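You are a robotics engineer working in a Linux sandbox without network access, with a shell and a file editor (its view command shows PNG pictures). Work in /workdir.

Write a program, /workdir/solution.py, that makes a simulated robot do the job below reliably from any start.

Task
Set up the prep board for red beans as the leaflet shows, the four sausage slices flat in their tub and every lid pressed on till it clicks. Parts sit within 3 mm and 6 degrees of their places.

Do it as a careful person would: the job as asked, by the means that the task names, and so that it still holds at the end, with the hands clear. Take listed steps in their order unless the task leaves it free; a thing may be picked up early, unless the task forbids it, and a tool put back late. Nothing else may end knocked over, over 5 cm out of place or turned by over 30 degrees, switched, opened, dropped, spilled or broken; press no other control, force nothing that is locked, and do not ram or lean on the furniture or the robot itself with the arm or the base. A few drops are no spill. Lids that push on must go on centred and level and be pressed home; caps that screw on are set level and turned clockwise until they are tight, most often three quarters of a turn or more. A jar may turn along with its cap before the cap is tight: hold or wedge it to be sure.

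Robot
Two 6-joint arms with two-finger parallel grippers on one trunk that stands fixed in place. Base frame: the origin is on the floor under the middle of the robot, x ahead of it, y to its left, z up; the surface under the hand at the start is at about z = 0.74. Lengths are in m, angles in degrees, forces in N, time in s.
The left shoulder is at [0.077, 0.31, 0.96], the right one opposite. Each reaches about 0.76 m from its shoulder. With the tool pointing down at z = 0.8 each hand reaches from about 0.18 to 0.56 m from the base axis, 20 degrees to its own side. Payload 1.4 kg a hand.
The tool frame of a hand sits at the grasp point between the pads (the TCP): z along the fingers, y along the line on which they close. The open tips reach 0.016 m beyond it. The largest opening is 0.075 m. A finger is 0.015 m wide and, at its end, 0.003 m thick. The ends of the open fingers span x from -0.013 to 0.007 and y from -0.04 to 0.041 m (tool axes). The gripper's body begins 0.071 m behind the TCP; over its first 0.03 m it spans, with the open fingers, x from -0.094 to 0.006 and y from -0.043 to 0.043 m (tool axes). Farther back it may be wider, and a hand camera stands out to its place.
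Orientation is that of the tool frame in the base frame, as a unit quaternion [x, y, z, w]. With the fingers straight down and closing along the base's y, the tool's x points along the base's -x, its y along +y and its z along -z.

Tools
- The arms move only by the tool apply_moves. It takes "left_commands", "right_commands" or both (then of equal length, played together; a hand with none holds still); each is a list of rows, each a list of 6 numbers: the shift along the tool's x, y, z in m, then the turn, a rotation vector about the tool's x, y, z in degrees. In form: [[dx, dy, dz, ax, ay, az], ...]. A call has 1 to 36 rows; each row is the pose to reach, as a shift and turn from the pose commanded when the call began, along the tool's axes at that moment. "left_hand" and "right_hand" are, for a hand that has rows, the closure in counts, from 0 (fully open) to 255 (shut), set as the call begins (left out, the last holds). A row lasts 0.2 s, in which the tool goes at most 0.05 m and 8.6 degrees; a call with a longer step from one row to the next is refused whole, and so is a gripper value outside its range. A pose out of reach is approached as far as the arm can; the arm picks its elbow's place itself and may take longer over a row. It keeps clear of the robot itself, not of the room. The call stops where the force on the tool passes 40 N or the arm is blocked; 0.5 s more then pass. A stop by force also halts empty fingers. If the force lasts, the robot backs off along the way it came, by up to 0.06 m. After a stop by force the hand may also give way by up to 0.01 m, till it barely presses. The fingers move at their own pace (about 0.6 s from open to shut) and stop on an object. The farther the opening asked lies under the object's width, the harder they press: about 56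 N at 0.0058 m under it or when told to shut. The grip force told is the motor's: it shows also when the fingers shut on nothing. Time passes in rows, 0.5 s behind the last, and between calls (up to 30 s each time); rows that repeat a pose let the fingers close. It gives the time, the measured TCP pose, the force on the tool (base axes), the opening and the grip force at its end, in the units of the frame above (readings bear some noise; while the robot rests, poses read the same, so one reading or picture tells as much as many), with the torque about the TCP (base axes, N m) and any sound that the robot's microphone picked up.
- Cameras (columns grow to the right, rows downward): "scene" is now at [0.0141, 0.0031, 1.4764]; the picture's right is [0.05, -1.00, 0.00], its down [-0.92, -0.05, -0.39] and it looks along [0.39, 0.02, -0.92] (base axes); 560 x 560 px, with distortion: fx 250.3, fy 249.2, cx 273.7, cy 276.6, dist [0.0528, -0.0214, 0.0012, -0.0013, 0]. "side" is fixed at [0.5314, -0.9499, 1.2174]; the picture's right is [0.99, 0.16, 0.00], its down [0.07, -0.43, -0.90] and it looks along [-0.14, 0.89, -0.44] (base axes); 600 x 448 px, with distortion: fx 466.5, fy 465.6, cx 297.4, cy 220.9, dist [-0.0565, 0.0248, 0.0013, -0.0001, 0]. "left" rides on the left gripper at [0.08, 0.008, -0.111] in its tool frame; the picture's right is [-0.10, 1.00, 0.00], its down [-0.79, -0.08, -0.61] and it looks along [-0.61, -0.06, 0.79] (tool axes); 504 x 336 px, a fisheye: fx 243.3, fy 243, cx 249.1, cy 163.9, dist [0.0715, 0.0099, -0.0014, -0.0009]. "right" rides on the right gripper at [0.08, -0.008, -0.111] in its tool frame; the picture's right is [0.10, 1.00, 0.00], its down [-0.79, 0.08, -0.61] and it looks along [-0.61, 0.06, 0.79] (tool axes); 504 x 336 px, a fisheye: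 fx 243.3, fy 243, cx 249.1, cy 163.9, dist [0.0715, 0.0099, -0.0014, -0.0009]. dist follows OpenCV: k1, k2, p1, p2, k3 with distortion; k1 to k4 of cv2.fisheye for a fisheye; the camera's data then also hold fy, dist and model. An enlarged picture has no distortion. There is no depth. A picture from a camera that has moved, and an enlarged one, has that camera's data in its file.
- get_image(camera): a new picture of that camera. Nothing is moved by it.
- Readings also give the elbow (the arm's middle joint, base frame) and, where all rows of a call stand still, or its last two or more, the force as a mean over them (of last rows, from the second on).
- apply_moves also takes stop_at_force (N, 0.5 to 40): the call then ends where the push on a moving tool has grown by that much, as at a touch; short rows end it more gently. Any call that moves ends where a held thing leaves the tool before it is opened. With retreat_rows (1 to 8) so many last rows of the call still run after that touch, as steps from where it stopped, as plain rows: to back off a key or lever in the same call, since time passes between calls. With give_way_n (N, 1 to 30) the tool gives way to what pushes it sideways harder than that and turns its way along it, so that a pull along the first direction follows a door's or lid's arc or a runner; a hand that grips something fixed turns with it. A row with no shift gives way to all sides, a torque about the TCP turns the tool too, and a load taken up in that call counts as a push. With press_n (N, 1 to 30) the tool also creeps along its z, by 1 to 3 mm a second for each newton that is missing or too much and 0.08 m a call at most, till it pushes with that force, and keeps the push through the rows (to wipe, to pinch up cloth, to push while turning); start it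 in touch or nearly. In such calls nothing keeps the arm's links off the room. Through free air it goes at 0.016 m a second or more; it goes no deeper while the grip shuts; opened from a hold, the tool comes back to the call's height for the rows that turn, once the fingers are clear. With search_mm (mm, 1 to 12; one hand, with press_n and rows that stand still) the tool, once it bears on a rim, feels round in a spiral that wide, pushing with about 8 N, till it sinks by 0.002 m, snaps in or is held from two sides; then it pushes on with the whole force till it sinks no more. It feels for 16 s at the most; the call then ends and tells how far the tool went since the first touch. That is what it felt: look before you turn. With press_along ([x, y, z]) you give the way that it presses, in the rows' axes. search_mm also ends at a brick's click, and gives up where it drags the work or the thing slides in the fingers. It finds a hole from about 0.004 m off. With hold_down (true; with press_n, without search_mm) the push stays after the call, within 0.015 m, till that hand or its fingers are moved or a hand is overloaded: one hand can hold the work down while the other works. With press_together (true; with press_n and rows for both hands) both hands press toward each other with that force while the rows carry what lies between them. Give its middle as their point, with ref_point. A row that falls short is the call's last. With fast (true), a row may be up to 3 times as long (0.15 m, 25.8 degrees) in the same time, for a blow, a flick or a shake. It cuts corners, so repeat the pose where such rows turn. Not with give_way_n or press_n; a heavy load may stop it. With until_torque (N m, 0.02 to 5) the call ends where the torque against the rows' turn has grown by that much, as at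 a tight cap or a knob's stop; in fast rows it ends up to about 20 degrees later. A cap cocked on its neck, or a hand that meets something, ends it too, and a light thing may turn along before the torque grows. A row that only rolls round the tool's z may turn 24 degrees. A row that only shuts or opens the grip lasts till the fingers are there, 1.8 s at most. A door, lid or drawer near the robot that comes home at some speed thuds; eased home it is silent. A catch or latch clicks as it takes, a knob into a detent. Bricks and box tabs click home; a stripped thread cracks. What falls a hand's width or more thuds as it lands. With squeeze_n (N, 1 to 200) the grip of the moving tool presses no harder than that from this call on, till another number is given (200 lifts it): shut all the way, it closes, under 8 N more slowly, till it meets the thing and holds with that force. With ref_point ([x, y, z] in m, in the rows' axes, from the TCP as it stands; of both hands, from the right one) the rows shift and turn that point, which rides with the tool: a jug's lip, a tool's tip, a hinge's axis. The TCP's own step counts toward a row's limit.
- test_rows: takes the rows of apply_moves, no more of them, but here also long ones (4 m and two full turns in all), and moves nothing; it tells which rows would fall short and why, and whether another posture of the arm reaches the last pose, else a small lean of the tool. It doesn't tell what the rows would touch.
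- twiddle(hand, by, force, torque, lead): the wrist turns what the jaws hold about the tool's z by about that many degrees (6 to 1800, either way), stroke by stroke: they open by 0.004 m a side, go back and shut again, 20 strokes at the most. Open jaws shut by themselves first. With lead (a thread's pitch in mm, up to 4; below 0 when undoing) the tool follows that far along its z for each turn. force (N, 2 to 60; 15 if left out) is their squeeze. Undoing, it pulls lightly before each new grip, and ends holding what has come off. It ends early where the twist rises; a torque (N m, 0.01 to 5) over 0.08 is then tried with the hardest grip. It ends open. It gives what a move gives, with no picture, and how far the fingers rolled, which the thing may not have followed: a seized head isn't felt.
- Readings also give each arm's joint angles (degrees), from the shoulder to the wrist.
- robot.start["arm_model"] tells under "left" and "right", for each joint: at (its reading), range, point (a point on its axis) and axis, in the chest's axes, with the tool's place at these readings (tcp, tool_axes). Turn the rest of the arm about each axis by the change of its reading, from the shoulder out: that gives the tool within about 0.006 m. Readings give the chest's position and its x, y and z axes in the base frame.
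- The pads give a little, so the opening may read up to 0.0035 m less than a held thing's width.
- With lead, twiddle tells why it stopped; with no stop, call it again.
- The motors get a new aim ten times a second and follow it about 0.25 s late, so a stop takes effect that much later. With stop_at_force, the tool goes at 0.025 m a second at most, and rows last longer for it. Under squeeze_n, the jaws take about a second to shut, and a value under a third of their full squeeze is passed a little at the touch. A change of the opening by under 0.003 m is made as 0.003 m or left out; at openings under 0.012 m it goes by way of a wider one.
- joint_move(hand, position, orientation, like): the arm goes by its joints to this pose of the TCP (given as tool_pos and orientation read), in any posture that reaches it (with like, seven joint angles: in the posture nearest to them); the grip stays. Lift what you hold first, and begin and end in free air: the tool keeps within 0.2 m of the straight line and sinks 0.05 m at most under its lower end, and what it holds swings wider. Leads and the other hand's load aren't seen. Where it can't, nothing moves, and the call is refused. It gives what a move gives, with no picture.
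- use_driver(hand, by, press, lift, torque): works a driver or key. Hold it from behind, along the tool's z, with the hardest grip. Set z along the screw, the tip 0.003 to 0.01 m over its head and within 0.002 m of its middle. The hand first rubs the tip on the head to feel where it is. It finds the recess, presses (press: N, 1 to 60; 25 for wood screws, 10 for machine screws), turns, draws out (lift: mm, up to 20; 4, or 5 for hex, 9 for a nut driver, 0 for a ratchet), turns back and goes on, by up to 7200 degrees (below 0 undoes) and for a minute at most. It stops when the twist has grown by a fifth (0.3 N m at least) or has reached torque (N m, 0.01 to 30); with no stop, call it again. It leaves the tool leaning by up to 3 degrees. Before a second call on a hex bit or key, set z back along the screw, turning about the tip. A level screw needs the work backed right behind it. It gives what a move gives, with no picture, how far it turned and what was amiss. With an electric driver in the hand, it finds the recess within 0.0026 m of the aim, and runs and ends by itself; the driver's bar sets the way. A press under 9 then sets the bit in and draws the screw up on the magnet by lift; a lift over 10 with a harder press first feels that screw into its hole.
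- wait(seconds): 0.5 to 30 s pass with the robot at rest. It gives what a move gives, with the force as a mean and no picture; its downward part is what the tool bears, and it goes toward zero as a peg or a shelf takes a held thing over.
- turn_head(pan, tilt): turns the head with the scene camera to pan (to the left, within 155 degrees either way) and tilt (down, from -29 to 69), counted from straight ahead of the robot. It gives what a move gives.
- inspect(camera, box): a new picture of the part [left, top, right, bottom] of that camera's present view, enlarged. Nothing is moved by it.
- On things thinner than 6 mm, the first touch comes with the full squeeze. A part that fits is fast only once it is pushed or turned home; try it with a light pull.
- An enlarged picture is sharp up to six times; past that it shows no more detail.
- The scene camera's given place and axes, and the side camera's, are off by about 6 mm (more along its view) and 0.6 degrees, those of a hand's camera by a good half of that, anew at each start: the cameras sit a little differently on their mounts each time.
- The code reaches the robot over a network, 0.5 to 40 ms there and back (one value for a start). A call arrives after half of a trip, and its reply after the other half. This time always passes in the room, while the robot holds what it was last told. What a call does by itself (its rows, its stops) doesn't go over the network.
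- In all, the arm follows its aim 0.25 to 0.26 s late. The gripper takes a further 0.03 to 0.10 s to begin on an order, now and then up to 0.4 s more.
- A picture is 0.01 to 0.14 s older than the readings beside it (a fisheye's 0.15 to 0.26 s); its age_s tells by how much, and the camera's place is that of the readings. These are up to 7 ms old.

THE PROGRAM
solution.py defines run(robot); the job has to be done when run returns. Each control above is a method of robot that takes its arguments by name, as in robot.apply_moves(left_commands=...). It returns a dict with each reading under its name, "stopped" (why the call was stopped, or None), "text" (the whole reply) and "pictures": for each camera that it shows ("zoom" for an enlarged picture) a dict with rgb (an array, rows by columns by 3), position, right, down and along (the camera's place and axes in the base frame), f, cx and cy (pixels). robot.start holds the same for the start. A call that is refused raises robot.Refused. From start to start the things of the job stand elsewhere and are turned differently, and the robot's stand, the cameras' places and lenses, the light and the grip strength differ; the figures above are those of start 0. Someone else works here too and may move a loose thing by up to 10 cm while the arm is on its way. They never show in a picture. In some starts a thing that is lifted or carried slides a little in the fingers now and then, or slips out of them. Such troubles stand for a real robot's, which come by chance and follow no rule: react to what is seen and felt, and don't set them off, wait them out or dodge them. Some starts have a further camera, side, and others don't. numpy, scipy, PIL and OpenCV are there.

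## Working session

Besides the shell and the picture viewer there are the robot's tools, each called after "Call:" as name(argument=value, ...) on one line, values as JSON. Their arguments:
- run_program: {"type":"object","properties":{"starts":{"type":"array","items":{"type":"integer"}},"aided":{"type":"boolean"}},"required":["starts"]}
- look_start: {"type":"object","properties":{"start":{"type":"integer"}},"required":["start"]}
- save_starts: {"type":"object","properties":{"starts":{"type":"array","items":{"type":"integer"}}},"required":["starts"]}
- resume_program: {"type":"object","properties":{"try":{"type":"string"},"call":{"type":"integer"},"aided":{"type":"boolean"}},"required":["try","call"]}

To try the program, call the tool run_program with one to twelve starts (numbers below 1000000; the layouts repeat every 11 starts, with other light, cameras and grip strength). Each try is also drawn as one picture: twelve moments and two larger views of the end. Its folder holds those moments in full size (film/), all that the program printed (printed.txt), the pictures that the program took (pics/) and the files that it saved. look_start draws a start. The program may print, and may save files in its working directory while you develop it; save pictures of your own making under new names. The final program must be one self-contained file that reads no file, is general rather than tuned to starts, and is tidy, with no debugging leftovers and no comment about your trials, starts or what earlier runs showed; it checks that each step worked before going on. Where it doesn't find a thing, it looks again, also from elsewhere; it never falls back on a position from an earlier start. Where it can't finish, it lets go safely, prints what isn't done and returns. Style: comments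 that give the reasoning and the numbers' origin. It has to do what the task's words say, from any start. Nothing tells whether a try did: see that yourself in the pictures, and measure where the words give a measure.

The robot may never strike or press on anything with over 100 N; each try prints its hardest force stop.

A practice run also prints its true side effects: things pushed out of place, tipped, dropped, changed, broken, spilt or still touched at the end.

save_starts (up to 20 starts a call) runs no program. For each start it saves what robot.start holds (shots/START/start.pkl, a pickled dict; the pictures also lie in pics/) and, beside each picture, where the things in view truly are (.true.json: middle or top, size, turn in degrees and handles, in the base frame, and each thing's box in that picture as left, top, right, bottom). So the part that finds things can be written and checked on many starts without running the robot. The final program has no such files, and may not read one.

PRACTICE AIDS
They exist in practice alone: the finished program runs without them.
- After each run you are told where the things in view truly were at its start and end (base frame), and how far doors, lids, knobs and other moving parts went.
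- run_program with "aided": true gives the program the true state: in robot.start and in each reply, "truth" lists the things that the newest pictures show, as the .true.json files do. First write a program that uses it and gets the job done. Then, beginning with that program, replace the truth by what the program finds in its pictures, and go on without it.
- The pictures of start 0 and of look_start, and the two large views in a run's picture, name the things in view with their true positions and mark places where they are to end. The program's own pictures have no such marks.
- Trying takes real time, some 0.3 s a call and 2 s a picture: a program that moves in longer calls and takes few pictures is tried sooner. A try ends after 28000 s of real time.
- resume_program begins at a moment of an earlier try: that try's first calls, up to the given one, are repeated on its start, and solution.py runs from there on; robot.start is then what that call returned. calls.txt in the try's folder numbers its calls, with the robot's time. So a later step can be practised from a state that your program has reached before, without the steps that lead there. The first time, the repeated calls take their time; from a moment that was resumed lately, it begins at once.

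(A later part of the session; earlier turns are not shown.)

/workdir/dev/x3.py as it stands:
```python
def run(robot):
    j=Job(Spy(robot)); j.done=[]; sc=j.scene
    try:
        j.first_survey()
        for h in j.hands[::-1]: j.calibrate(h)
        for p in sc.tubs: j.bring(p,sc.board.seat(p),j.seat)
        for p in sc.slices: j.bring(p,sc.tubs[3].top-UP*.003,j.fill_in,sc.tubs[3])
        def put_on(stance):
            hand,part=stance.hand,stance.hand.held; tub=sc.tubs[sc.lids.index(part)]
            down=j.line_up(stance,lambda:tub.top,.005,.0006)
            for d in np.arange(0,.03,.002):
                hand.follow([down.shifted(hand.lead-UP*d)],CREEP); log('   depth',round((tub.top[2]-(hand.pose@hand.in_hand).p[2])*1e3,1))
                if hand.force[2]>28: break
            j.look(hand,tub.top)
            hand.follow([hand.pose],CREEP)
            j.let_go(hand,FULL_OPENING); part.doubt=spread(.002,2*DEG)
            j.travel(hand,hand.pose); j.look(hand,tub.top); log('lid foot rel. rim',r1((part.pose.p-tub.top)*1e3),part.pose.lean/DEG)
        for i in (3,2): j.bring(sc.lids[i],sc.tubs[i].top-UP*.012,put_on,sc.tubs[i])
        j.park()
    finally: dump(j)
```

```bash
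cd /workdir/runs/012_start7; cut -c1-200 log.txt; sed -n 1,6p calls.txt
```

```text
[0]   l send n=11 t=3.0 {'pace': 0.035, 'rest': 1} op=None z=0.8810 err=[-0.1, -1.2, 1.0, -0.0, 0.0, -0.3] F=[2.6, 1.1, 0.3] w=0.0751 g=0.1 
[0] arrive ['stopped', 'text', 'taken', 'pictures']
[0]     x  -2.2  -2.5  -2.5  -2.5  -2.5  -2.5  -2.5  -2.5  -2.5  -2.5  -2.5  -2.5  -2.5  -2.5  -2.5  -2.5
[0]     y  -1.0  -1.0  -1.0  -1.0  -1.0  -1.0  -1.0  -1.0  -1.0  -1.0  -1.0  -1.0  -1.0  -1.0  -1.0  -1.0
[0]     z   0.2  -0.1  -0.1  -0.1  -0.1  -0.1  -0.1  -0.1  -0.1  -0.1  -0.1  -0.1  -0.1  -0.1  -0.1  -0.1
[0]     b   0.0   0.1   0.1   0.1   0.1   0.1   0.1   0.1   0.1   0.1   0.1   0.1   0.1   0.1   0.1   0.1
[0]     wait 7.0 [-0.3, -1.3, 0.4, -0.0, 0.1, -0.3] [-6.1, 53.7, 0.0, 51.1, 46.3, 89.3, -1.3] [ 1.4 -0.5  0.5]
[0]     wait 8.5 [-0.3, -1.3, 0.3, -0.0, 0.1, -0.3] [-6.1, 53.7, 0.0, 51.1, 46.3, 89.3, -1.3] [1.  0.4 1.1]
[0]     wait 10.1 [-0.3, -1.3, 0.3, -0.0, 0.1, -0.3] [-6.1, 53.7, 0.0, 51.1, 46.3, 89.3, -1.3] [ 1.6  1.6 -0.6]
[0]   l send n=1 t=11.2 {'pace': 0.02} op=None z=0.8625 err=[0.2, -0.4, 2.5, -0.0, -0.1, -0.3] F=[0.5, -0.7, 1.2] w=0.0751 g=0.0 
[0] down20 fast ['stopped', 'text', 'taken', 'pictures']
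[0]     x  -1.8  -1.8  -1.8  -1.8  -1.8  -1.8  -1.8  -1.8  -1.8  -1.8  -1.8  -1.8
[0]     y  -0.4  -0.4  -0.4  -0.4  -0.4  -0.4  -0.4  -0.4  -0.4  -0.4  -0.4  -0.4
[0]     z   2.0   1.9   1.9   1.9   1.9   1.9   1.9   1.9   1.8   1.8   1.8   1.8
[0]     b  -0.0  -0.0  -0.0  -0.0  -0.0  -0.0  -0.0  -0.0  -0.0  -0.0  -0.0  -0.0
[0]     wait 14.6 [0.0, -0.4, 2.1, -0.0, 0.0, -0.3] [-6.2, 54.1, 0.0, 54.6, 42.4, 89.3, -1.3] [ 0.7 -0.2  0.4]
[0]     wait 16.1 [-0.2, -0.7, 1.6, -0.0, 0.0, -0.3] [-6.2, 54.1, 0.0, 54.6, 42.4, 89.3, -1.3] [0.3 0.1 0.9]
[0]     wait 17.6 [-0.2, -0.7, 1.5, -0.0, 0.0, -0.3] [-6.2, 54.1, 0.0, 54.6, 42.4, 89.3, -1.3] [ 0.   0.  -0.1]
[0]   l send n=1 t=18.6 {'pace': 0.02} op=None z=0.8636 err=[1.1, -0.5, 0.6, -0.0, -0.3, -0.3] F=[1.5, 0.5, 1.1] w=0.0751 g=0.0 
[0] up3 ['stopped', 'text', 'taken', 'pictures']
[0]     x  -0.8  -0.8  -0.8  -0.9  -0.9  -0.9  -0.9  -0.9  -0.9  -0.9  -0.9  -0.9
[0]     y  -0.2  -0.2  -0.2  -0.2  -0.2  -0.2  -0.2  -0.2  -0.2  -0.2  -0.2  -0.2
[0]     z   0.3   0.3   0.3   0.3   0.3   0.3   0.3   0.3   0.3   0.3   0.3   0.3
[0]     b  -0.3  -0.3  -0.3  -0.2  -0.2  -0.2  -0.2  -0.2  -0.2  -0.2  -0.2  -0.2
[0]     wait 22.0 [1.0, -0.5, 0.4, -0.0, -0.2, -0.3] [-6.2, 54.1, 0.0, 54.3, 42.4, 89.3, -1.3] [ 0.7 -0.4  0.4]
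[0]     wait 23.5 [0.9, -0.5, 0.4, -0.0, -0.2, -0.3] [-6.2, 54.1, 0.0, 54.3, 42.4, 89.3, -1.2] [ 0.  -0.6 -0.4]
[0]     wait 25.0 [0.9, -0.5, 0.3, -0.0, -0.2, -0.3] [-6.2, 54.1, 0.0, 54.3, 42.4, 89.3, -1.2] [0.2 0.6 0.6]
[0]   l send n=1 t=26.0 {'pace': 0.02} op=None z=0.8622 err=[0.6, -0.4, 2.2, -0.0, -0.1, -0.3] F=[-1.3, 0.0, 0.6] w=0.0751 g=0.1 
[0] down3 ['stopped', 'text', 'taken', 'pictures']
[0]     x  -1.2  -1.2  -1.2  -1.2  -1.2  -1.2  -1.2  -1.2  -1.2  -1.2  -1.2  -1.2
[0]     y  -0.3  -0.3  -0.3  -0.3  -0.3  -0.3  -0.3  -0.3  -0.3  -0.2  -0.2  -0.2
[0]     z   1.7   1.7   1.7   1.6   1.6   1.5   1.5   1.5   1.5   1.5   1.5   1.5
[0]     b  -0.1  -0.1  -0.1  -0.1  -0.1  -0.1  -0.1  -0.1  -0.1  -0.1  -0.1  -0.1
[0]     wait 29.4 [0.5, -0.4, 1.9, -0.0, -0.1, -0.3] [-6.2, 54.2, 0.0, 54.4, 42.3, 89.3, -1.2] [-0.8  0.1  0.7]
[0]     wait 30.9 [0.4, -0.4, 1.8, -0.0, -0.1, -0.3] [-6.2, 54.2, 0.0, 54.4, 42.3, 89.3, -1.2] [-0.1 -0.3  0.4]
[0]     wait 32.4 [0.4, -0.4, 1.7, -0.0, -0.1, -0.3] [-6.2, 54.2, 0.0, 54.4, 42.3, 89.3, -1.2] [-0.9  0.1  0.5]
[0]   l send n=1 t=33.4 {'pace': 0.02} op=None z=0.8612 err=[0.4, -0.5, 1.2, 0.0, -0.1, -0.1] F=[-1.5, 0.2, 0.6] w=0.0751 g=0.0 
[0] side2 ['stopped', 'text', 'taken', 'pictures']
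[0]     x  -1.6  -1.6  -1.6  -1.6  -1.8  -1.8  -1.8  -1.9  -1.9  -1.9  -1.9  -1.9
[0]     y  -0.4  -0.4  -0.4  -0.6  -0.6  -0.5  -0.5  -0.5  -0.5  -0.5  -0.5  -0.5
[0]     z   1.0   1.0   1.0   1.1   0.8   0.6   0.6   0.6   0.6   0.6   0.6   0.6
[0]     b  -0.0  -0.0  -0.0  -0.1  -0.0   0.0   0.0   0.0   0.0   0.0   0.0   0.0
[0]     wait 36.8 [-0.0, -0.6, 0.7, 0.0, 0.0, -0.1] [-6.3, 54.2, 0.0, 54.5, 42.3, 89.3, -1.3] [0.  0.1 0.6]
[0]     wait 38.3 [-0.0, -0.5, 0.7, 0.0, 0.0, -0.1] [-6.3, 54.2, 0.0, 54.5, 42.3, 89.3, -1.3] [0.4 0.4 0.4]
[0]     wait 39.8 [-0.0, -0.8, 0.7, 0.0, 0.0, -0.1] [-6.3, 54.2, 0.0, 54.5, 42.3, 89.3, -1.3] [0.5 0.4 0.2]
[0]   l send n=1 t=42.0 {'pace': 0.003} op=None z=0.8419 err=[-0.8, -0.8, 1.9, 0.0, 0.0, -0.1] F=[0.4, -0.3, 0.0] w=0.0751 g=0.0 
[0] down20 slow ['stopped', 'text', 'taken', 'pictures']
[0]     x  -2.5  -2.5  -2.5  -2.5  -2.5  -2.5  -2.5  -2.5  -2.5  -2.5  -2.5  -2.5
[0]     y  -0.7  -0.7  -0.7  -0.6  -0.6  -0.6  -0.6  -0.6  -0.6  -0.6  -0.6  -0.6
[0]     z   1.5   1.5   1.5   1.5   1.5   1.5   1.4   1.4   1.4   1.4   1.4   1.4
[0]     b   0.0   0.0   0.0   0.0   0.0   0.0   0.0   0.0   0.0   0.0   0.0   0.0
[0]     wait 45.3 [-1.0, -0.7, 1.6, 0.0, 0.0, -0.1] [-6.4, 54.7, 0.0, 58.0, 38.3, 89.3, -1.3] [0.6 0.6 0.1]
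[0]     wait 46.9 [-1.0, -0.7, 1.4, 0.0, 0.0, -0.1] [-6.4, 54.7, 0.0, 58.1, 38.3, 89.3, -1.3] [-0.2 -0.7  0.3]
[0]     wait 48.4 [-0.9, -0.5, 1.3, 0.0, 0.2, -0.1] [-6.4, 54.7, 0.0, 58.1, 38.3, 89.3, -1.3] [-0.3 -0.2  0. ]
[0] dict_keys(['stopped', 'text', 'every row is in reach', 'pictures'])
1 3.0 s apply_moves
2 3.0 s get_image
3 3.2 s get_image
4 3.3 s get_image
5 3.5 s get_image
6 3.6 s get_image
```

```bash
cd /workdir; wc -l src/*.py dev/hooks.py dev/x3.py
```

```text
   96 src/s1_geom.py
  462 src/s2_vision.py
  180 src/s3_arm.py
  260 src/s4_find.py
  327 src/s5_plan.py
  162 src/s6_hand.py
  179 src/s7_job.py
   52 dev/hooks.py
   20 dev/x3.py
 1738 total
```

```bash
cd /workdir; cat src/s1_geom.py src/s2_vision.py
```

```text
import copy
import itertools
import math

import cv2
import numpy as np
from scipy.spatial.transform import Rotation

# ---------------------------------------------------------------------------
# Geometry
# ---------------------------------------------------------------------------

DEG = math.pi / 180
UP = np.array([0.0, 0.0, 1.0])
TABLE_Z = 0.74


def rot_x(a):
    c, s = math.cos(a), math.sin(a)
    return np.array([[1, 0, 0], [0, c, -s], [0, s, c]])


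def rot_y(a):
    c, s = math.cos(a), math.sin(a)
    return np.array([[c, 0, s], [0, 1, 0], [-s, 0, c]])


def rot_z(a):
    c, s = math.cos(a), math.sin(a)
    return np.array([[c, -s, 0], [s, c, 0], [0, 0, 1]])


def rot(vector):
    return cv2.Rodrigues(np.asarray(vector, float))[0]


def rotvec(matrix):
    return Rotation.from_matrix(matrix).as_rotvec()


def norm(v):
    return np.linalg.norm(v, axis=-1)


def unit(v):
    return v / (norm(v)[..., None] + 1e-12)


def wrap(angle):
    return (angle + math.pi) % (2 * math.pi) - math.pi


def swing(a, b):
    """The shortest rotation that turns the unit vector a into b."""
    axis = np.cross(a, b)
    return rot(unit(axis) * math.atan2(norm(axis), a @ b))


class Pose:
    """A frame: its origin p and its axes, the columns of R."""

    def __init__(self, p=(0, 0, 0), R=None):
        self.p = np.array(p, float)
        self.R = np.eye(3) if R is None else np.array(R, float)

    def __matmul__(self, other):
        return Pose(self.p + self.R @ other.p, self.R @ other.R)

    def inverse(self):
        return Pose(-self.R.T @ self.p, self.R.T)

    def world(self, points):
        return np.asarray(points) @ self.R.T + self.p

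    def local(self, points):
        return (np.asarray(points) - self.p) @ self.R

    def shifted(self, shift):
        return Pose(self.p + shift, self.R)

    def nudged(self, step):
        """Shifted by step[:3] and turned about its origin by step[3:], in the outer axes."""
        return Pose(self.p + step[:3], rot(step[3:]) @ self.R)

    def step_to(self, other):
        return np.r_[other.p - self.p, rotvec(other.R @ self.R.T)]

    def toward(self, other, share):
        return self.nudged(self.step_to(other) * share)

    @property
    def lean(self):
        """The angle between its z axis and the vertical."""
        return math.acos(min(1.0, max(-1.0, self.R[2, 2])))


# ---------------------------------------------------------------------------
# Pictures
# ---------------------------------------------------------------------------

# A tone is a log colour on three axes: brightness, red against green, yellow
# against blue. Exposure and colour cast cancel in the difference of two tones.
TONE_AXES = np.array([[0.3, 0.3, 0.3], [0.71, -0.71, 0], [0.41, 0.41, -0.82]], np.float32)
# Each surface's tone less the table's, on top and on an upright side, as measured in pictures.
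TONES = {name: np.array(pair) for name, pair in {
    'table': ((0, 0, 0), (0, 0, 0)),
    'wood': ((0.13, 0.16, 0.44), (-0.6, 0.17, 0.45)),
    'recess': ((-0.1, 0.2, 0.49), (-0.55, 0.25, 0.6)),
    'red': ((-0.5, 0.95, 0.65), (-0.9, 0.9, 0.6)),
    'green': ((-0.55, -0.55, 0.33), (-1.0, -0.47, 0.25)),
    'yellow': ((-0.07, 0.12, 1.2), (-0.48, 0.17, 1.0)),
    'white': ((0.42, 0.04, 0.07), (0.05, 0.03, 0.07)),
    'orange': ((-0.36, 0.55, 1.12), (-0.66, 0.5, 0.85)),
    'black': ((-0.93, 0.02, 0.01), (-1.0, 0.07, 0.13)),
    'brown': ((-0.43, 0.28, 0.57), (-0.75, 0.18, 0.45)),
    'meat': ((0.17, 0.21, 0.19), (-0.85, 0.45, 0.4)),
}.items()}
DARKER = np.array([-0.6, 0, 0])


def tone(rgb):
    return np.log(rgb + 12) @ TONE_AXES.T


class View:
    """One picture with its lens and the pose of its camera."""

    def __init__(self, picture, pose=None):
        self.rgb = np.ascontiguousarray(picture['rgb'])
        self.size = np.array(self.rgb.shape[1::-1])
        self.focal = np.array([picture['f'], picture.get('fy', picture['f'])])
        self.centre = np.array([picture['cx'], picture['cy']])
        self.model = picture.get('model')
        self.dist = picture.get('dist')
        axes = np.array([picture['right'], picture['down'], picture['along']]).T
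        self.stated = Pose(picture['position'], Rotation.from_matrix(axes).as_matrix())
        self.pose = pose or self.stated
        self.smooth = cv2.GaussianBlur(self.rgb.astype(np.float32), (0, 0), 0.7)
        self.tones = tone(self.smooth)
        self.usable = np.ones(self.rgb.shape[:2], np.float32)

    def project(self, points):
        c = self.pose.local(points)
        if self.model == 'fisheye':
            r = norm(c[..., :2]) + 1e-12
            t = np.arctan2(r, c[..., 2])
            bent = t * (1 + sum(k * t ** (2 * i + 2) for i, k in enumerate(self.dist)))
            xy = c[..., :2] * (np.where(t < 1.5, bent, 3.0) / r)[..., None]
        else:
            xy = c[..., :2] / np.maximum(c[..., 2:], 1e-3)
            if self.model == 'radial':
                k1, k2, p1, p2, k3 = self.dist
                x, y = xy[..., 0], xy[..., 1]
                r2 = np.minimum(x * x + y * y, 2.5)
                gain = 1 + k1 * r2 + k2 * r2 ** 2 + k3 * r2 ** 3
                xy = np.stack([x * gain + 2 * p1 * x * y + p2 * (r2 + 2 * x * x),
                               y * gain + p1 * (r2 + 2 * y * y) + 2 * p2 * x * y], -1)
        return xy * self.focal + self.centre

    def on_plane(self, pixels, z):
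        """Where the rays through pixels of an undistorted picture meet the height z."""
        xy = (np.asarray(pixels, float) - self.centre) / self.focal
        rays = np.concatenate([xy, np.ones_like(xy[..., :1])], -1) @ self.pose.R.T
        return self.pose.p + rays * ((z - self.pose.p[2]) / np.minimum(rays[..., 2:], -1e-3))

    def sample(self, image, pixels):
        """Values of an image of this picture's size at pixels; zero outside of it."""
        flat = np.clip(pixels, -1e4, 1e4).reshape(-1, 2).astype(np.float32)
        count = len(flat)
        # cv2.remap takes its points as rows of limited length.
        grid = np.zeros((count // 1024 + 1, 1024, 2), np.float32)
        grid.reshape(-1, 2)[:count] = flat
        values = cv2.remap(image, grid, None, cv2.INTER_LINEAR, borderValue=0)
        return values.reshape(-1, *image.shape[2:])[:count].reshape(
            *pixels.shape[:-1], *image.shape[2:])

    def hide(self, points, margin):
        """Leaves the convex hull of these points, and margin pixels round it, unused."""
        pixels = np.clip(self.project(points), -3000, 3000).astype(np.int32)
        hull = cv2.convexHull(pixels)
        cv2.fillConvexPoly(self.usable, hull, 0)
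        cv2.polylines(self.usable, [hull], True, 0, max(1, int(2 * margin)))


# ---------------------------------------------------------------------------
# The things and their outlines
# ---------------------------------------------------------------------------

class Edges:
    """Points on outlines, each with its tangent, its outward normal and the
    tones on its inner and outer side (NaN: whatever lies behind)."""

    def __init__(self, points, tangents, normals, inner, outer=None):
        shape = np.shape(points)
        self.points = np.array(points, float)
        self.tangents = np.broadcast_to(tangents, shape).astype(float)
        self.normals = np.broadcast_to(normals, shape).astype(float)
        self.inner = np.broadcast_to(inner, shape).astype(float)
        self.outer = np.broadcast_to(np.nan if outer is None else outer, shape).astype(float)

    def fields(self):
        return self.points, self.tangents, self.normals, self.inner, self.outer

    def __getitem__(self, keep):
        return Edges(*(f[keep] for f in self.fields()))

    def placed(self, pose):
        return Edges(pose.world(self.points), self.tangents @ pose.R.T,
                     self.normals @ pose.R.T, self.inner, self.outer)

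    @staticmethod
    def join(parts):
        return Edges(*(np.concatenate(f) for f in zip(*(p.fields() for p in parts))))


def ring(count):
    """Unit radials and tangents round the z axis."""
    a = (np.arange(count) + 0.5) * 2 * math.pi / count
    radial = np.c_[np.cos(a), np.sin(a), np.zeros(count)]
    return radial, np.cross(UP, radial)


def line(a, b, count, trim=0.06):
    share = np.linspace(trim, 1 - trim, count)[:, None]
    return np.asarray(a) * (1 - share) + np.asarray(b) * share


def slab(origin, direction, low, high):
    """The stretch of origin + t * direction that lies between low and high."""
    direction = np.where(np.abs(direction) < 1e-12, 1e-12, direction)
    a, b = (low - origin) / direction, (high - origin) / direction
    return np.minimum(a, b), np.maximum(a, b)


# Radius, height and the radius of the rounded edges, measured in enlarged pictures.
SHAPES = {
    'tub': (0.027, 0.060, 0.001), 'jar': (0.018, 0.056, 0.001),
    'lid': (0.030, 0.014, 0.0018), 'slice': (0.019, 0.012, 0.0012),
    'plate': (0.075, 0.010, 0.0),
}
TUB_BORE = 0.0243
PLATE_FLOOR = 0.004


class Part:
    """A round thing. Its pose is that of the middle of its underside."""

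    def __init__(self, kind, colour, pose):
        self.kind, self.colour, self.pose = kind, colour, pose
        self.radius, self.height, self.rounding = SHAPES[kind]
        self.top_tone, self.side_tone = TONES[colour]
        self.doubt = None

    def __str__(self):
        return 'sausage slice' if self.kind == 'slice' else f'{self.colour} {self.kind}'

    @property
    def top(self):
        return self.pose.world([0, 0, self.height])

    @property
    def middle(self):
        return self.pose.world([0, 0, self.height / 2])

    def hull(self, grow=0.0):
        radial = ring(20)[0] * (self.radius + grow)
        return self.pose.world(np.r_[radial - grow * UP, radial + (self.height + grow) * UP])

    def crossing(self, starts, directions, grow=0.0):
        """Where the lines starts + t * directions enter and leave it."""
        o, d = self.pose.local(starts), directions @ self.pose.R
        a = (d[:, :2] ** 2).sum(1) + 1e-12
        b = (o[:, :2] * d[:, :2]).sum(1)
        disc = b * b - a * ((o[:, :2] ** 2).sum(1) - (self.radius + grow) ** 2)
        root = np.sqrt(np.maximum(disc, 0))
        low, high = slab(o[:, 2], d[:, 2], -grow, self.height + grow)
        enter, leave = np.maximum((-b - root) / a, low), np.minimum((-b + root) / a, high)
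        return enter, np.where(disc > 0, leave, enter - 1)

    def edges(self, eye):
        e = self.pose.local(eye)
        radial, tangent = ring(48)
        if self.kind == 'plate':
            return Edges(radial * self.radius + UP * self.height, tangent, radial, self.top_tone).placed(self.pose)
        facing = radial @ e > self.radius
        parts = []
        for z, outward in ((self.height, 1), (0.0, -1)):
            # A rounded edge is a torus: its outline lies beside its core,
            # square to the line of sight.
            core = radial * (self.radius - self.rounding) + UP * (z - outward * self.rounding)
            normal = unit(np.cross(tangent, e - core))
            normal *= np.sign(((radial + outward * UP) * normal).sum(1))[:, None]
            end_seen = outward * (e[2] - z) > 0
            top_seen = end_seen and outward > 0
            parts.append(Edges(core + normal * self.rounding, tangent, normal,
                               self.top_tone if top_seen else self.side_tone)[facing != end_seen])
        reach = norm(e[:2])
        if reach > self.radius * 1.05:
            for sign in (1, -1):
                side = rot_z(math.atan2(e[1], e[0]) + sign * math.acos(self.radius / reach))[:, 0]
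                foot = side * self.radius
                parts.append(Edges(line(foot, foot + UP * self.height, int(self.height / 0.004), 0.15),
                                   UP, side, self.side_tone))
        if e[2] > self.height + 0.01:
            if self.kind == 'tub':
                parts.append(Edges(radial * TUB_BORE + UP * self.height, tangent, radial,
                                   self.top_tone + DARKER, self.top_tone)[radial @ unit(e * (1, 1, 0)) > -0.5])
            if self.kind in ('slice', 'lid'):
                parts.append(Edges(radial * (self.radius - self.rounding) + UP * self.height,
                                   tangent, radial, self.top_tone, self.side_tone)[facing])
        return Edges.join(parts).placed(self.pose)


class Board:
    """The prep board. Its pose is that of the middle of its top face; x runs
    along its rows as the leaflet reads, y from the jars' row to the tubs'.
    The measures come from a rectified picture of it."""

    kind = 'board'
    HALF = np.array([0.165, 0.082])
    THICKNESS = 0.022
    DEPTH = 0.014
    CHAMFER = 0.0015
    COLUMNS = (-0.12, -0.04, 0.04, 0.12)
    # Each row: its y, its recesses' radius, the y of its colour dots, the leaflet's colours.
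    ROWS = {'tub': (0.042, 0.0278, -0.002, ('yellow', 'green', 'white', 'red')),
            'jar': (-0.036, 0.0188, -0.069, ('orange', 'black', 'yellow', 'brown'))}
    DOT_OFFSET, DOT_RADIUS = -0.0295, 0.006

    def __init__(self, pose):
        self.pose = pose
        self.top_tone, self.side_tone = TONES['wood']
        self.doubt = on_table(0.002, 0.3 * DEG)

    def __str__(self):
        return 'prep board'

    def seat(self, part):
        """The middle of the floor of the part's recess."""
        y, _, _, colours = self.ROWS[part.kind]
        return self.pose.world([self.COLUMNS[colours.index(part.colour)], y, -self.DEPTH])

    def crossing(self, starts, directions, grow=0.0):
        low, high = slab(self.pose.local(starts), directions @ self.pose.R,
                         np.r_[-self.HALF, -self.THICKNESS] - grow, np.r_[self.HALF, 0] + grow)
        return low.max(1), high.min(1)

    def edges(self, eye):
        e = self.pose.local(eye)
        parts = []
        corners = [np.r_[self.HALF * s, 0] for s in ((1, 1), (-1, 1), (-1, -1), (1, -1))]
        for a, b in zip(corners, corners[1:] + corners[:1]):
            along = unit(b - a)
            out = np.cross(along, UP)
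            points = line(a, b, int(norm(b - a) / 0.006), 0.02)
            side_shown = (e - a) @ out / e[2]
            if side_shown < -0.03:
                parts.append(Edges(points, along, out, self.top_tone))
            elif side_shown > 0.15:
                parts.append(Edges(points, along, out, self.top_tone, self.side_tone))
                parts.append(Edges(points[::2] - UP * self.THICKNESS, along, out, self.side_tone))
        radial, tangent = ring(32)
        dot_radial, dot_tangent = ring(10)
        for y, radius, dot_y, colours in self.ROWS.values():
            for x, colour in zip(self.COLUMNS, colours):
                centre = np.array([x, y, 0])
                bore = centre + radial * radius - UP * self.CHAMFER
                slope = ((e - bore) * radial).sum(1) / e[2]
                parts.append(Edges(bore, tangent, radial, TONES['recess'][1],
                                   self.top_tone)[slope < -0.15])
                # On the near side the chamfer's lower edge is the outline up to
                # a view of 45 degrees, then its upper edge.
                near = np.where(slope[:, None] > 1, bore + (radial + UP) * self.CHAMFER, bore)
                parts.append(Edges(near, tangent, radial, TONES['recess'][0],
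                                   self.top_tone)[slope > 0.15])
                dot = np.array([x + self.DOT_OFFSET, dot_y, 0]) + dot_radial * self.DOT_RADIUS
                parts.append(Edges(dot, dot_tangent, dot_radial, TONES[colour][0], self.top_tone))
        return Edges.join(parts).placed(self.pose)


def visible_edges(thing, others, eye):
    """The thing's outline without what the others hide, and with what lies behind it."""
    edges = thing.edges(eye)
    to_eye = unit(eye - edges.points)
    keep = np.ones(len(to_eye), bool)
    behind = np.zeros((len(keep), 3))
    nearest = np.full(len(keep), -np.inf)
    for other in others:
        if other is thing:
            continue
        # A thing that stands on another is not hidden by it, hence the shrunk board.
        enter, leave = other.crossing(edges.points, to_eye, -0.001 if other.kind == 'board' else 0.001)
        hit = leave > enter
        keep &= ~(hit & (leave > 0.003))
        backdrop = hit & (leave > nearest)
        behind[backdrop] = other.top_tone
        nearest[backdrop] = leave[backdrop]
    edges.outer = np.where(np.isnan(edges.outer), behind, edges.outer)
    return edges[keep]


# ---------------------------------------------------------------------------
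# Fitting outlines to a picture
# ---------------------------------------------------------------------------

class Trace:
    """The outlines of some things as a view should show them."""

    def __init__(self, view, things, others):
        self.view = view
        parts = [visible_edges(t, others, view.pose.p) for t in things]
        edges = Edges.join(parts)
        owner = np.concatenate([np.full(len(p.points), i) for i, p in enumerate(parts)])
        self.expected = np.bincount(owner, minlength=len(things))
        pixels = view.project(edges.points)
        shown = ((pixels > -15) & (pixels < view.size + 15)).all(1)
        edges, self.owner, self.pixels = edges[shown], owner[shown], pixels[shown]
        self.points = edges.points
        moved = np.stack([view.project(self.points + 1e-4 * axis) for axis in np.eye(3)], -1)
        jacobian = (moved - self.pixels[..., None]) / 1e-4
        along = unit(np.einsum('nij,nj->ni', jacobian, edges.tangents))
        across = along[:, ::-1] * [1, -1]
        outward = np.einsum('ni,nij,nj->n', across, jacobian, edges.normals)
        self.across = across * np.where(outward < 0, -1, 1)[:, None]
        # How far an edge moves across itself in the picture as its point moves in space.
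        self.gain = np.einsum('ni,nij->nj', self.across, jacobian)
        contrast = edges.inner - edges.outer
        # Where both sides are much alike, shading decides which is the brighter.
        self.either_way = norm(contrast) < 0.2
        self.direction = np.where(self.either_way[:, None], (1.0, 0, 0), unit(contrast))
        self.contrast = np.clip(norm(contrast), 0.25, 0.6)

    def best_shift(self, reach):
        """The shift of all outlines, within reach pixels, that lays them best on the picture."""
        view = self.view
        step = max(1.0, reach / 12)
        tones = cv2.GaussianBlur(view.tones, (0, 0), 0.7 * step)
        grid = np.arange(-12, 13) * reach / 12
        shifts = np.stack(np.meshgrid(grid, grid), -1).reshape(-1, 2)
        pick = slice(None, None, len(self.pixels) // 400 + 1)
        at = self.pixels[pick] + shifts[:, None]
        gap = self.across[pick] * (1.2 * step + 1)
        change = view.sample(tones, at - gap) - view.sample(tones, at + gap)
        usable = view.sample(view.usable, at - gap) * view.sample(view.usable, at + gap) > 0.99
        response = (change * self.direction[pick]).sum(-1)
        stray = norm(change - response[..., None] * self.direction[pick])
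        response = np.where(self.either_way[pick], 0.7 * np.abs(response), response)
        score = np.clip((response - 0.5 * stray) / self.contrast[pick], 0, 1)
        total = np.where(usable, score, 0.15).sum(1) * (1 - 0.1 * (norm(shifts) / reach) ** 2)
        return shifts[np.argmax(total)]

    def measure(self, reach):
        """For each point: how far out the picture's edge lies (pixels), how
        clear that edge is (0 to 1), and whether the point is in view at all."""
        view = self.view
        pitch, half = 0.5, 3
        count = int(reach / pitch) + 2 * half
        offsets = np.arange(-count, count + 1) * pitch
        at = self.pixels[:, None] + offsets[:, None] * self.across[:, None]
        usable = view.sample(view.usable, at) > 0.99
        usable = usable[:, :-2 * half] & usable[:, 2 * half:]
        tones, colours = view.sample(view.tones, at), view.sample(view.smooth, at)
        change = tones[:, :-2 * half] - tones[:, 2 * half:]
        offsets = offsets[half:-half]
        response = np.einsum('nkc,nc->nk', change, self.direction)
        stray = norm(change - response[..., None] * self.direction[:, None])
        response = np.where(self.either_way[:, None], np.abs(response), response)
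        response = np.maximum(response - 0.3 * stray, 0) * usable / self.contrast[:, None]
        liking = np.sqrt(response) * np.exp(-0.5 * (offsets / (1.2 * reach)) ** 2)
        peak = (response[:, 1:-1] >= response[:, :-2]) & (response[:, 1:-1] >= response[:, 2:])
        liking[:, 1:-1] *= peak
        best = np.argmax(liking[:, half:-half], 1) + half
        rows = np.arange(len(best))
        # The edge is found in log colour, but placed in plain colour, where blur doesn't shift it.
        window = best[:, None] + np.arange(-half, half + 1)
        slope = (colours[:, :-2 * half] - colours[:, 2 * half:])[rows[:, None], window]
        strength = np.einsum('nkc,nc->nk', slope, unit(slope[:, half]))
        strength = np.maximum(strength - 0.65 * strength.max(1, keepdims=True), 0) + 1e-9
        found = (strength * offsets[window]).sum(1) / strength.sum(1)
        clear = np.clip((response[rows, best] - 0.1) / 0.35, 0, 1) * (liking[rows, best] > 0)
        clear *= usable[rows[:, None], window].all(1)
        return found, clear, usable[:, len(offsets) // 2]


def spread(shift, turn):
    """A pose's covariance from its standard deviations along and about the base axes."""
    sigmas = np.r_[np.broadcast_to(shift, 3), np.broadcast_to(turn, 3)]
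    return np.diag(np.maximum(sigmas, 1e-6) ** 2)


def on_table(shift, yaw=0.0):
    return spread((shift, shift, 0), (0, 0, yaw))


FIXED = spread(0, 0)


class Fit:
    """Moves the view's camera and the things till their outlines lie on the picture.

    doubts gives the covariance of each thing's pose, camera_doubt that of the
    camera's. They start up to reach (an angle) from where they belong. Afterwards
    support tells for each thing the share of its outline in view that lies on an
    edge, and seen the share of it that is in view."""

    def __init__(self, view, doubts, others, camera_doubt=FIXED, reach=1.5 * DEG):
        self.view, self.things, self.others = view, list(doubts), others
        self.movers = [view] + self.things
        self.priors = [m.pose for m in self.movers]
        self.stiffness = [np.linalg.inv(d) for d in [camera_doubt] + list(doubts.values())]
        pixels = reach * view.focal[0]
        if pixels > 7:
            trace = self.trace()
            if len(trace.pixels):
                found = trace.across @ trace.best_shift(pixels)
                self.solve(trace, found, np.ones(len(found)), 20.0)
        for window in (max(6.0, 0.4 * pixels), max(4.0, 0.2 * pixels), 3.0, 2.0, 2.0):
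            trace = self.trace()
            found, clear, in_view = trace.measure(window)
            left = self.solve(trace, found, clear, 0.3 * window)
        count = len(self.things)
        on_edge = np.bincount(trace.owner, (clear > 0.2) & (np.abs(left) < 1.2), count)
        shown = np.bincount(trace.owner, in_view, count)
        self.support = dict(zip(self.things, on_edge / np.maximum(shown, 8)))
        self.seen = dict(zip(self.things, shown / np.maximum(trace.expected, 1)))
        self.points_on_edge = int(on_edge.sum())
        self.overall = on_edge.sum() / max(shown.sum(), 1)

    def trace(self):
        return Trace(self.view, self.things, self.others)

    def solve(self, trace, found, clear, tolerance):
        """One robust Gauss-Newton step; returns what is left of each edge's offset."""
        size = 6 * len(self.movers)
        jacobian = np.zeros((len(found), size))
        stiffness, pull = np.zeros((size, size)), np.zeros(size)
        for i, mover in enumerate(self.movers):
            rows, sign = (slice(None), -1) if i == 0 else (trace.owner == i - 1, 1)
            block = slice(6 * i, 6 * i + 6)
            gain = sign * trace.gain[rows]
            jacobian[rows, block] = np.c_[gain, np.cross(trace.points[rows] - mover.pose.p, gain)]
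            stiffness[block, block] = self.stiffness[i]
            pull[block] = self.stiffness[i] @ mover.pose.step_to(self.priors[i])
        left = found
        for scale in (2.0, 1.4, 1.0, 1.0):
            # Neighbouring points err together, so each counts as if a whole pixel uncertain.
            weighted = jacobian.T * (clear / (1 + (left / (scale * tolerance)) ** 2))
            information = weighted @ jacobian + stiffness
            step = np.linalg.solve(information, weighted @ found + pull)
            left = found - jacobian @ step
        for i, mover in enumerate(self.movers):
            mover.pose = mover.pose.nudged(step[6 * i:6 * i + 6])
        covariance = np.linalg.inv(information)
        self.doubt = {m: covariance[6 * i:6 * i + 6, 6 * i:6 * i + 6]
                      for i, m in enumerate(self.movers)}
        return left
```

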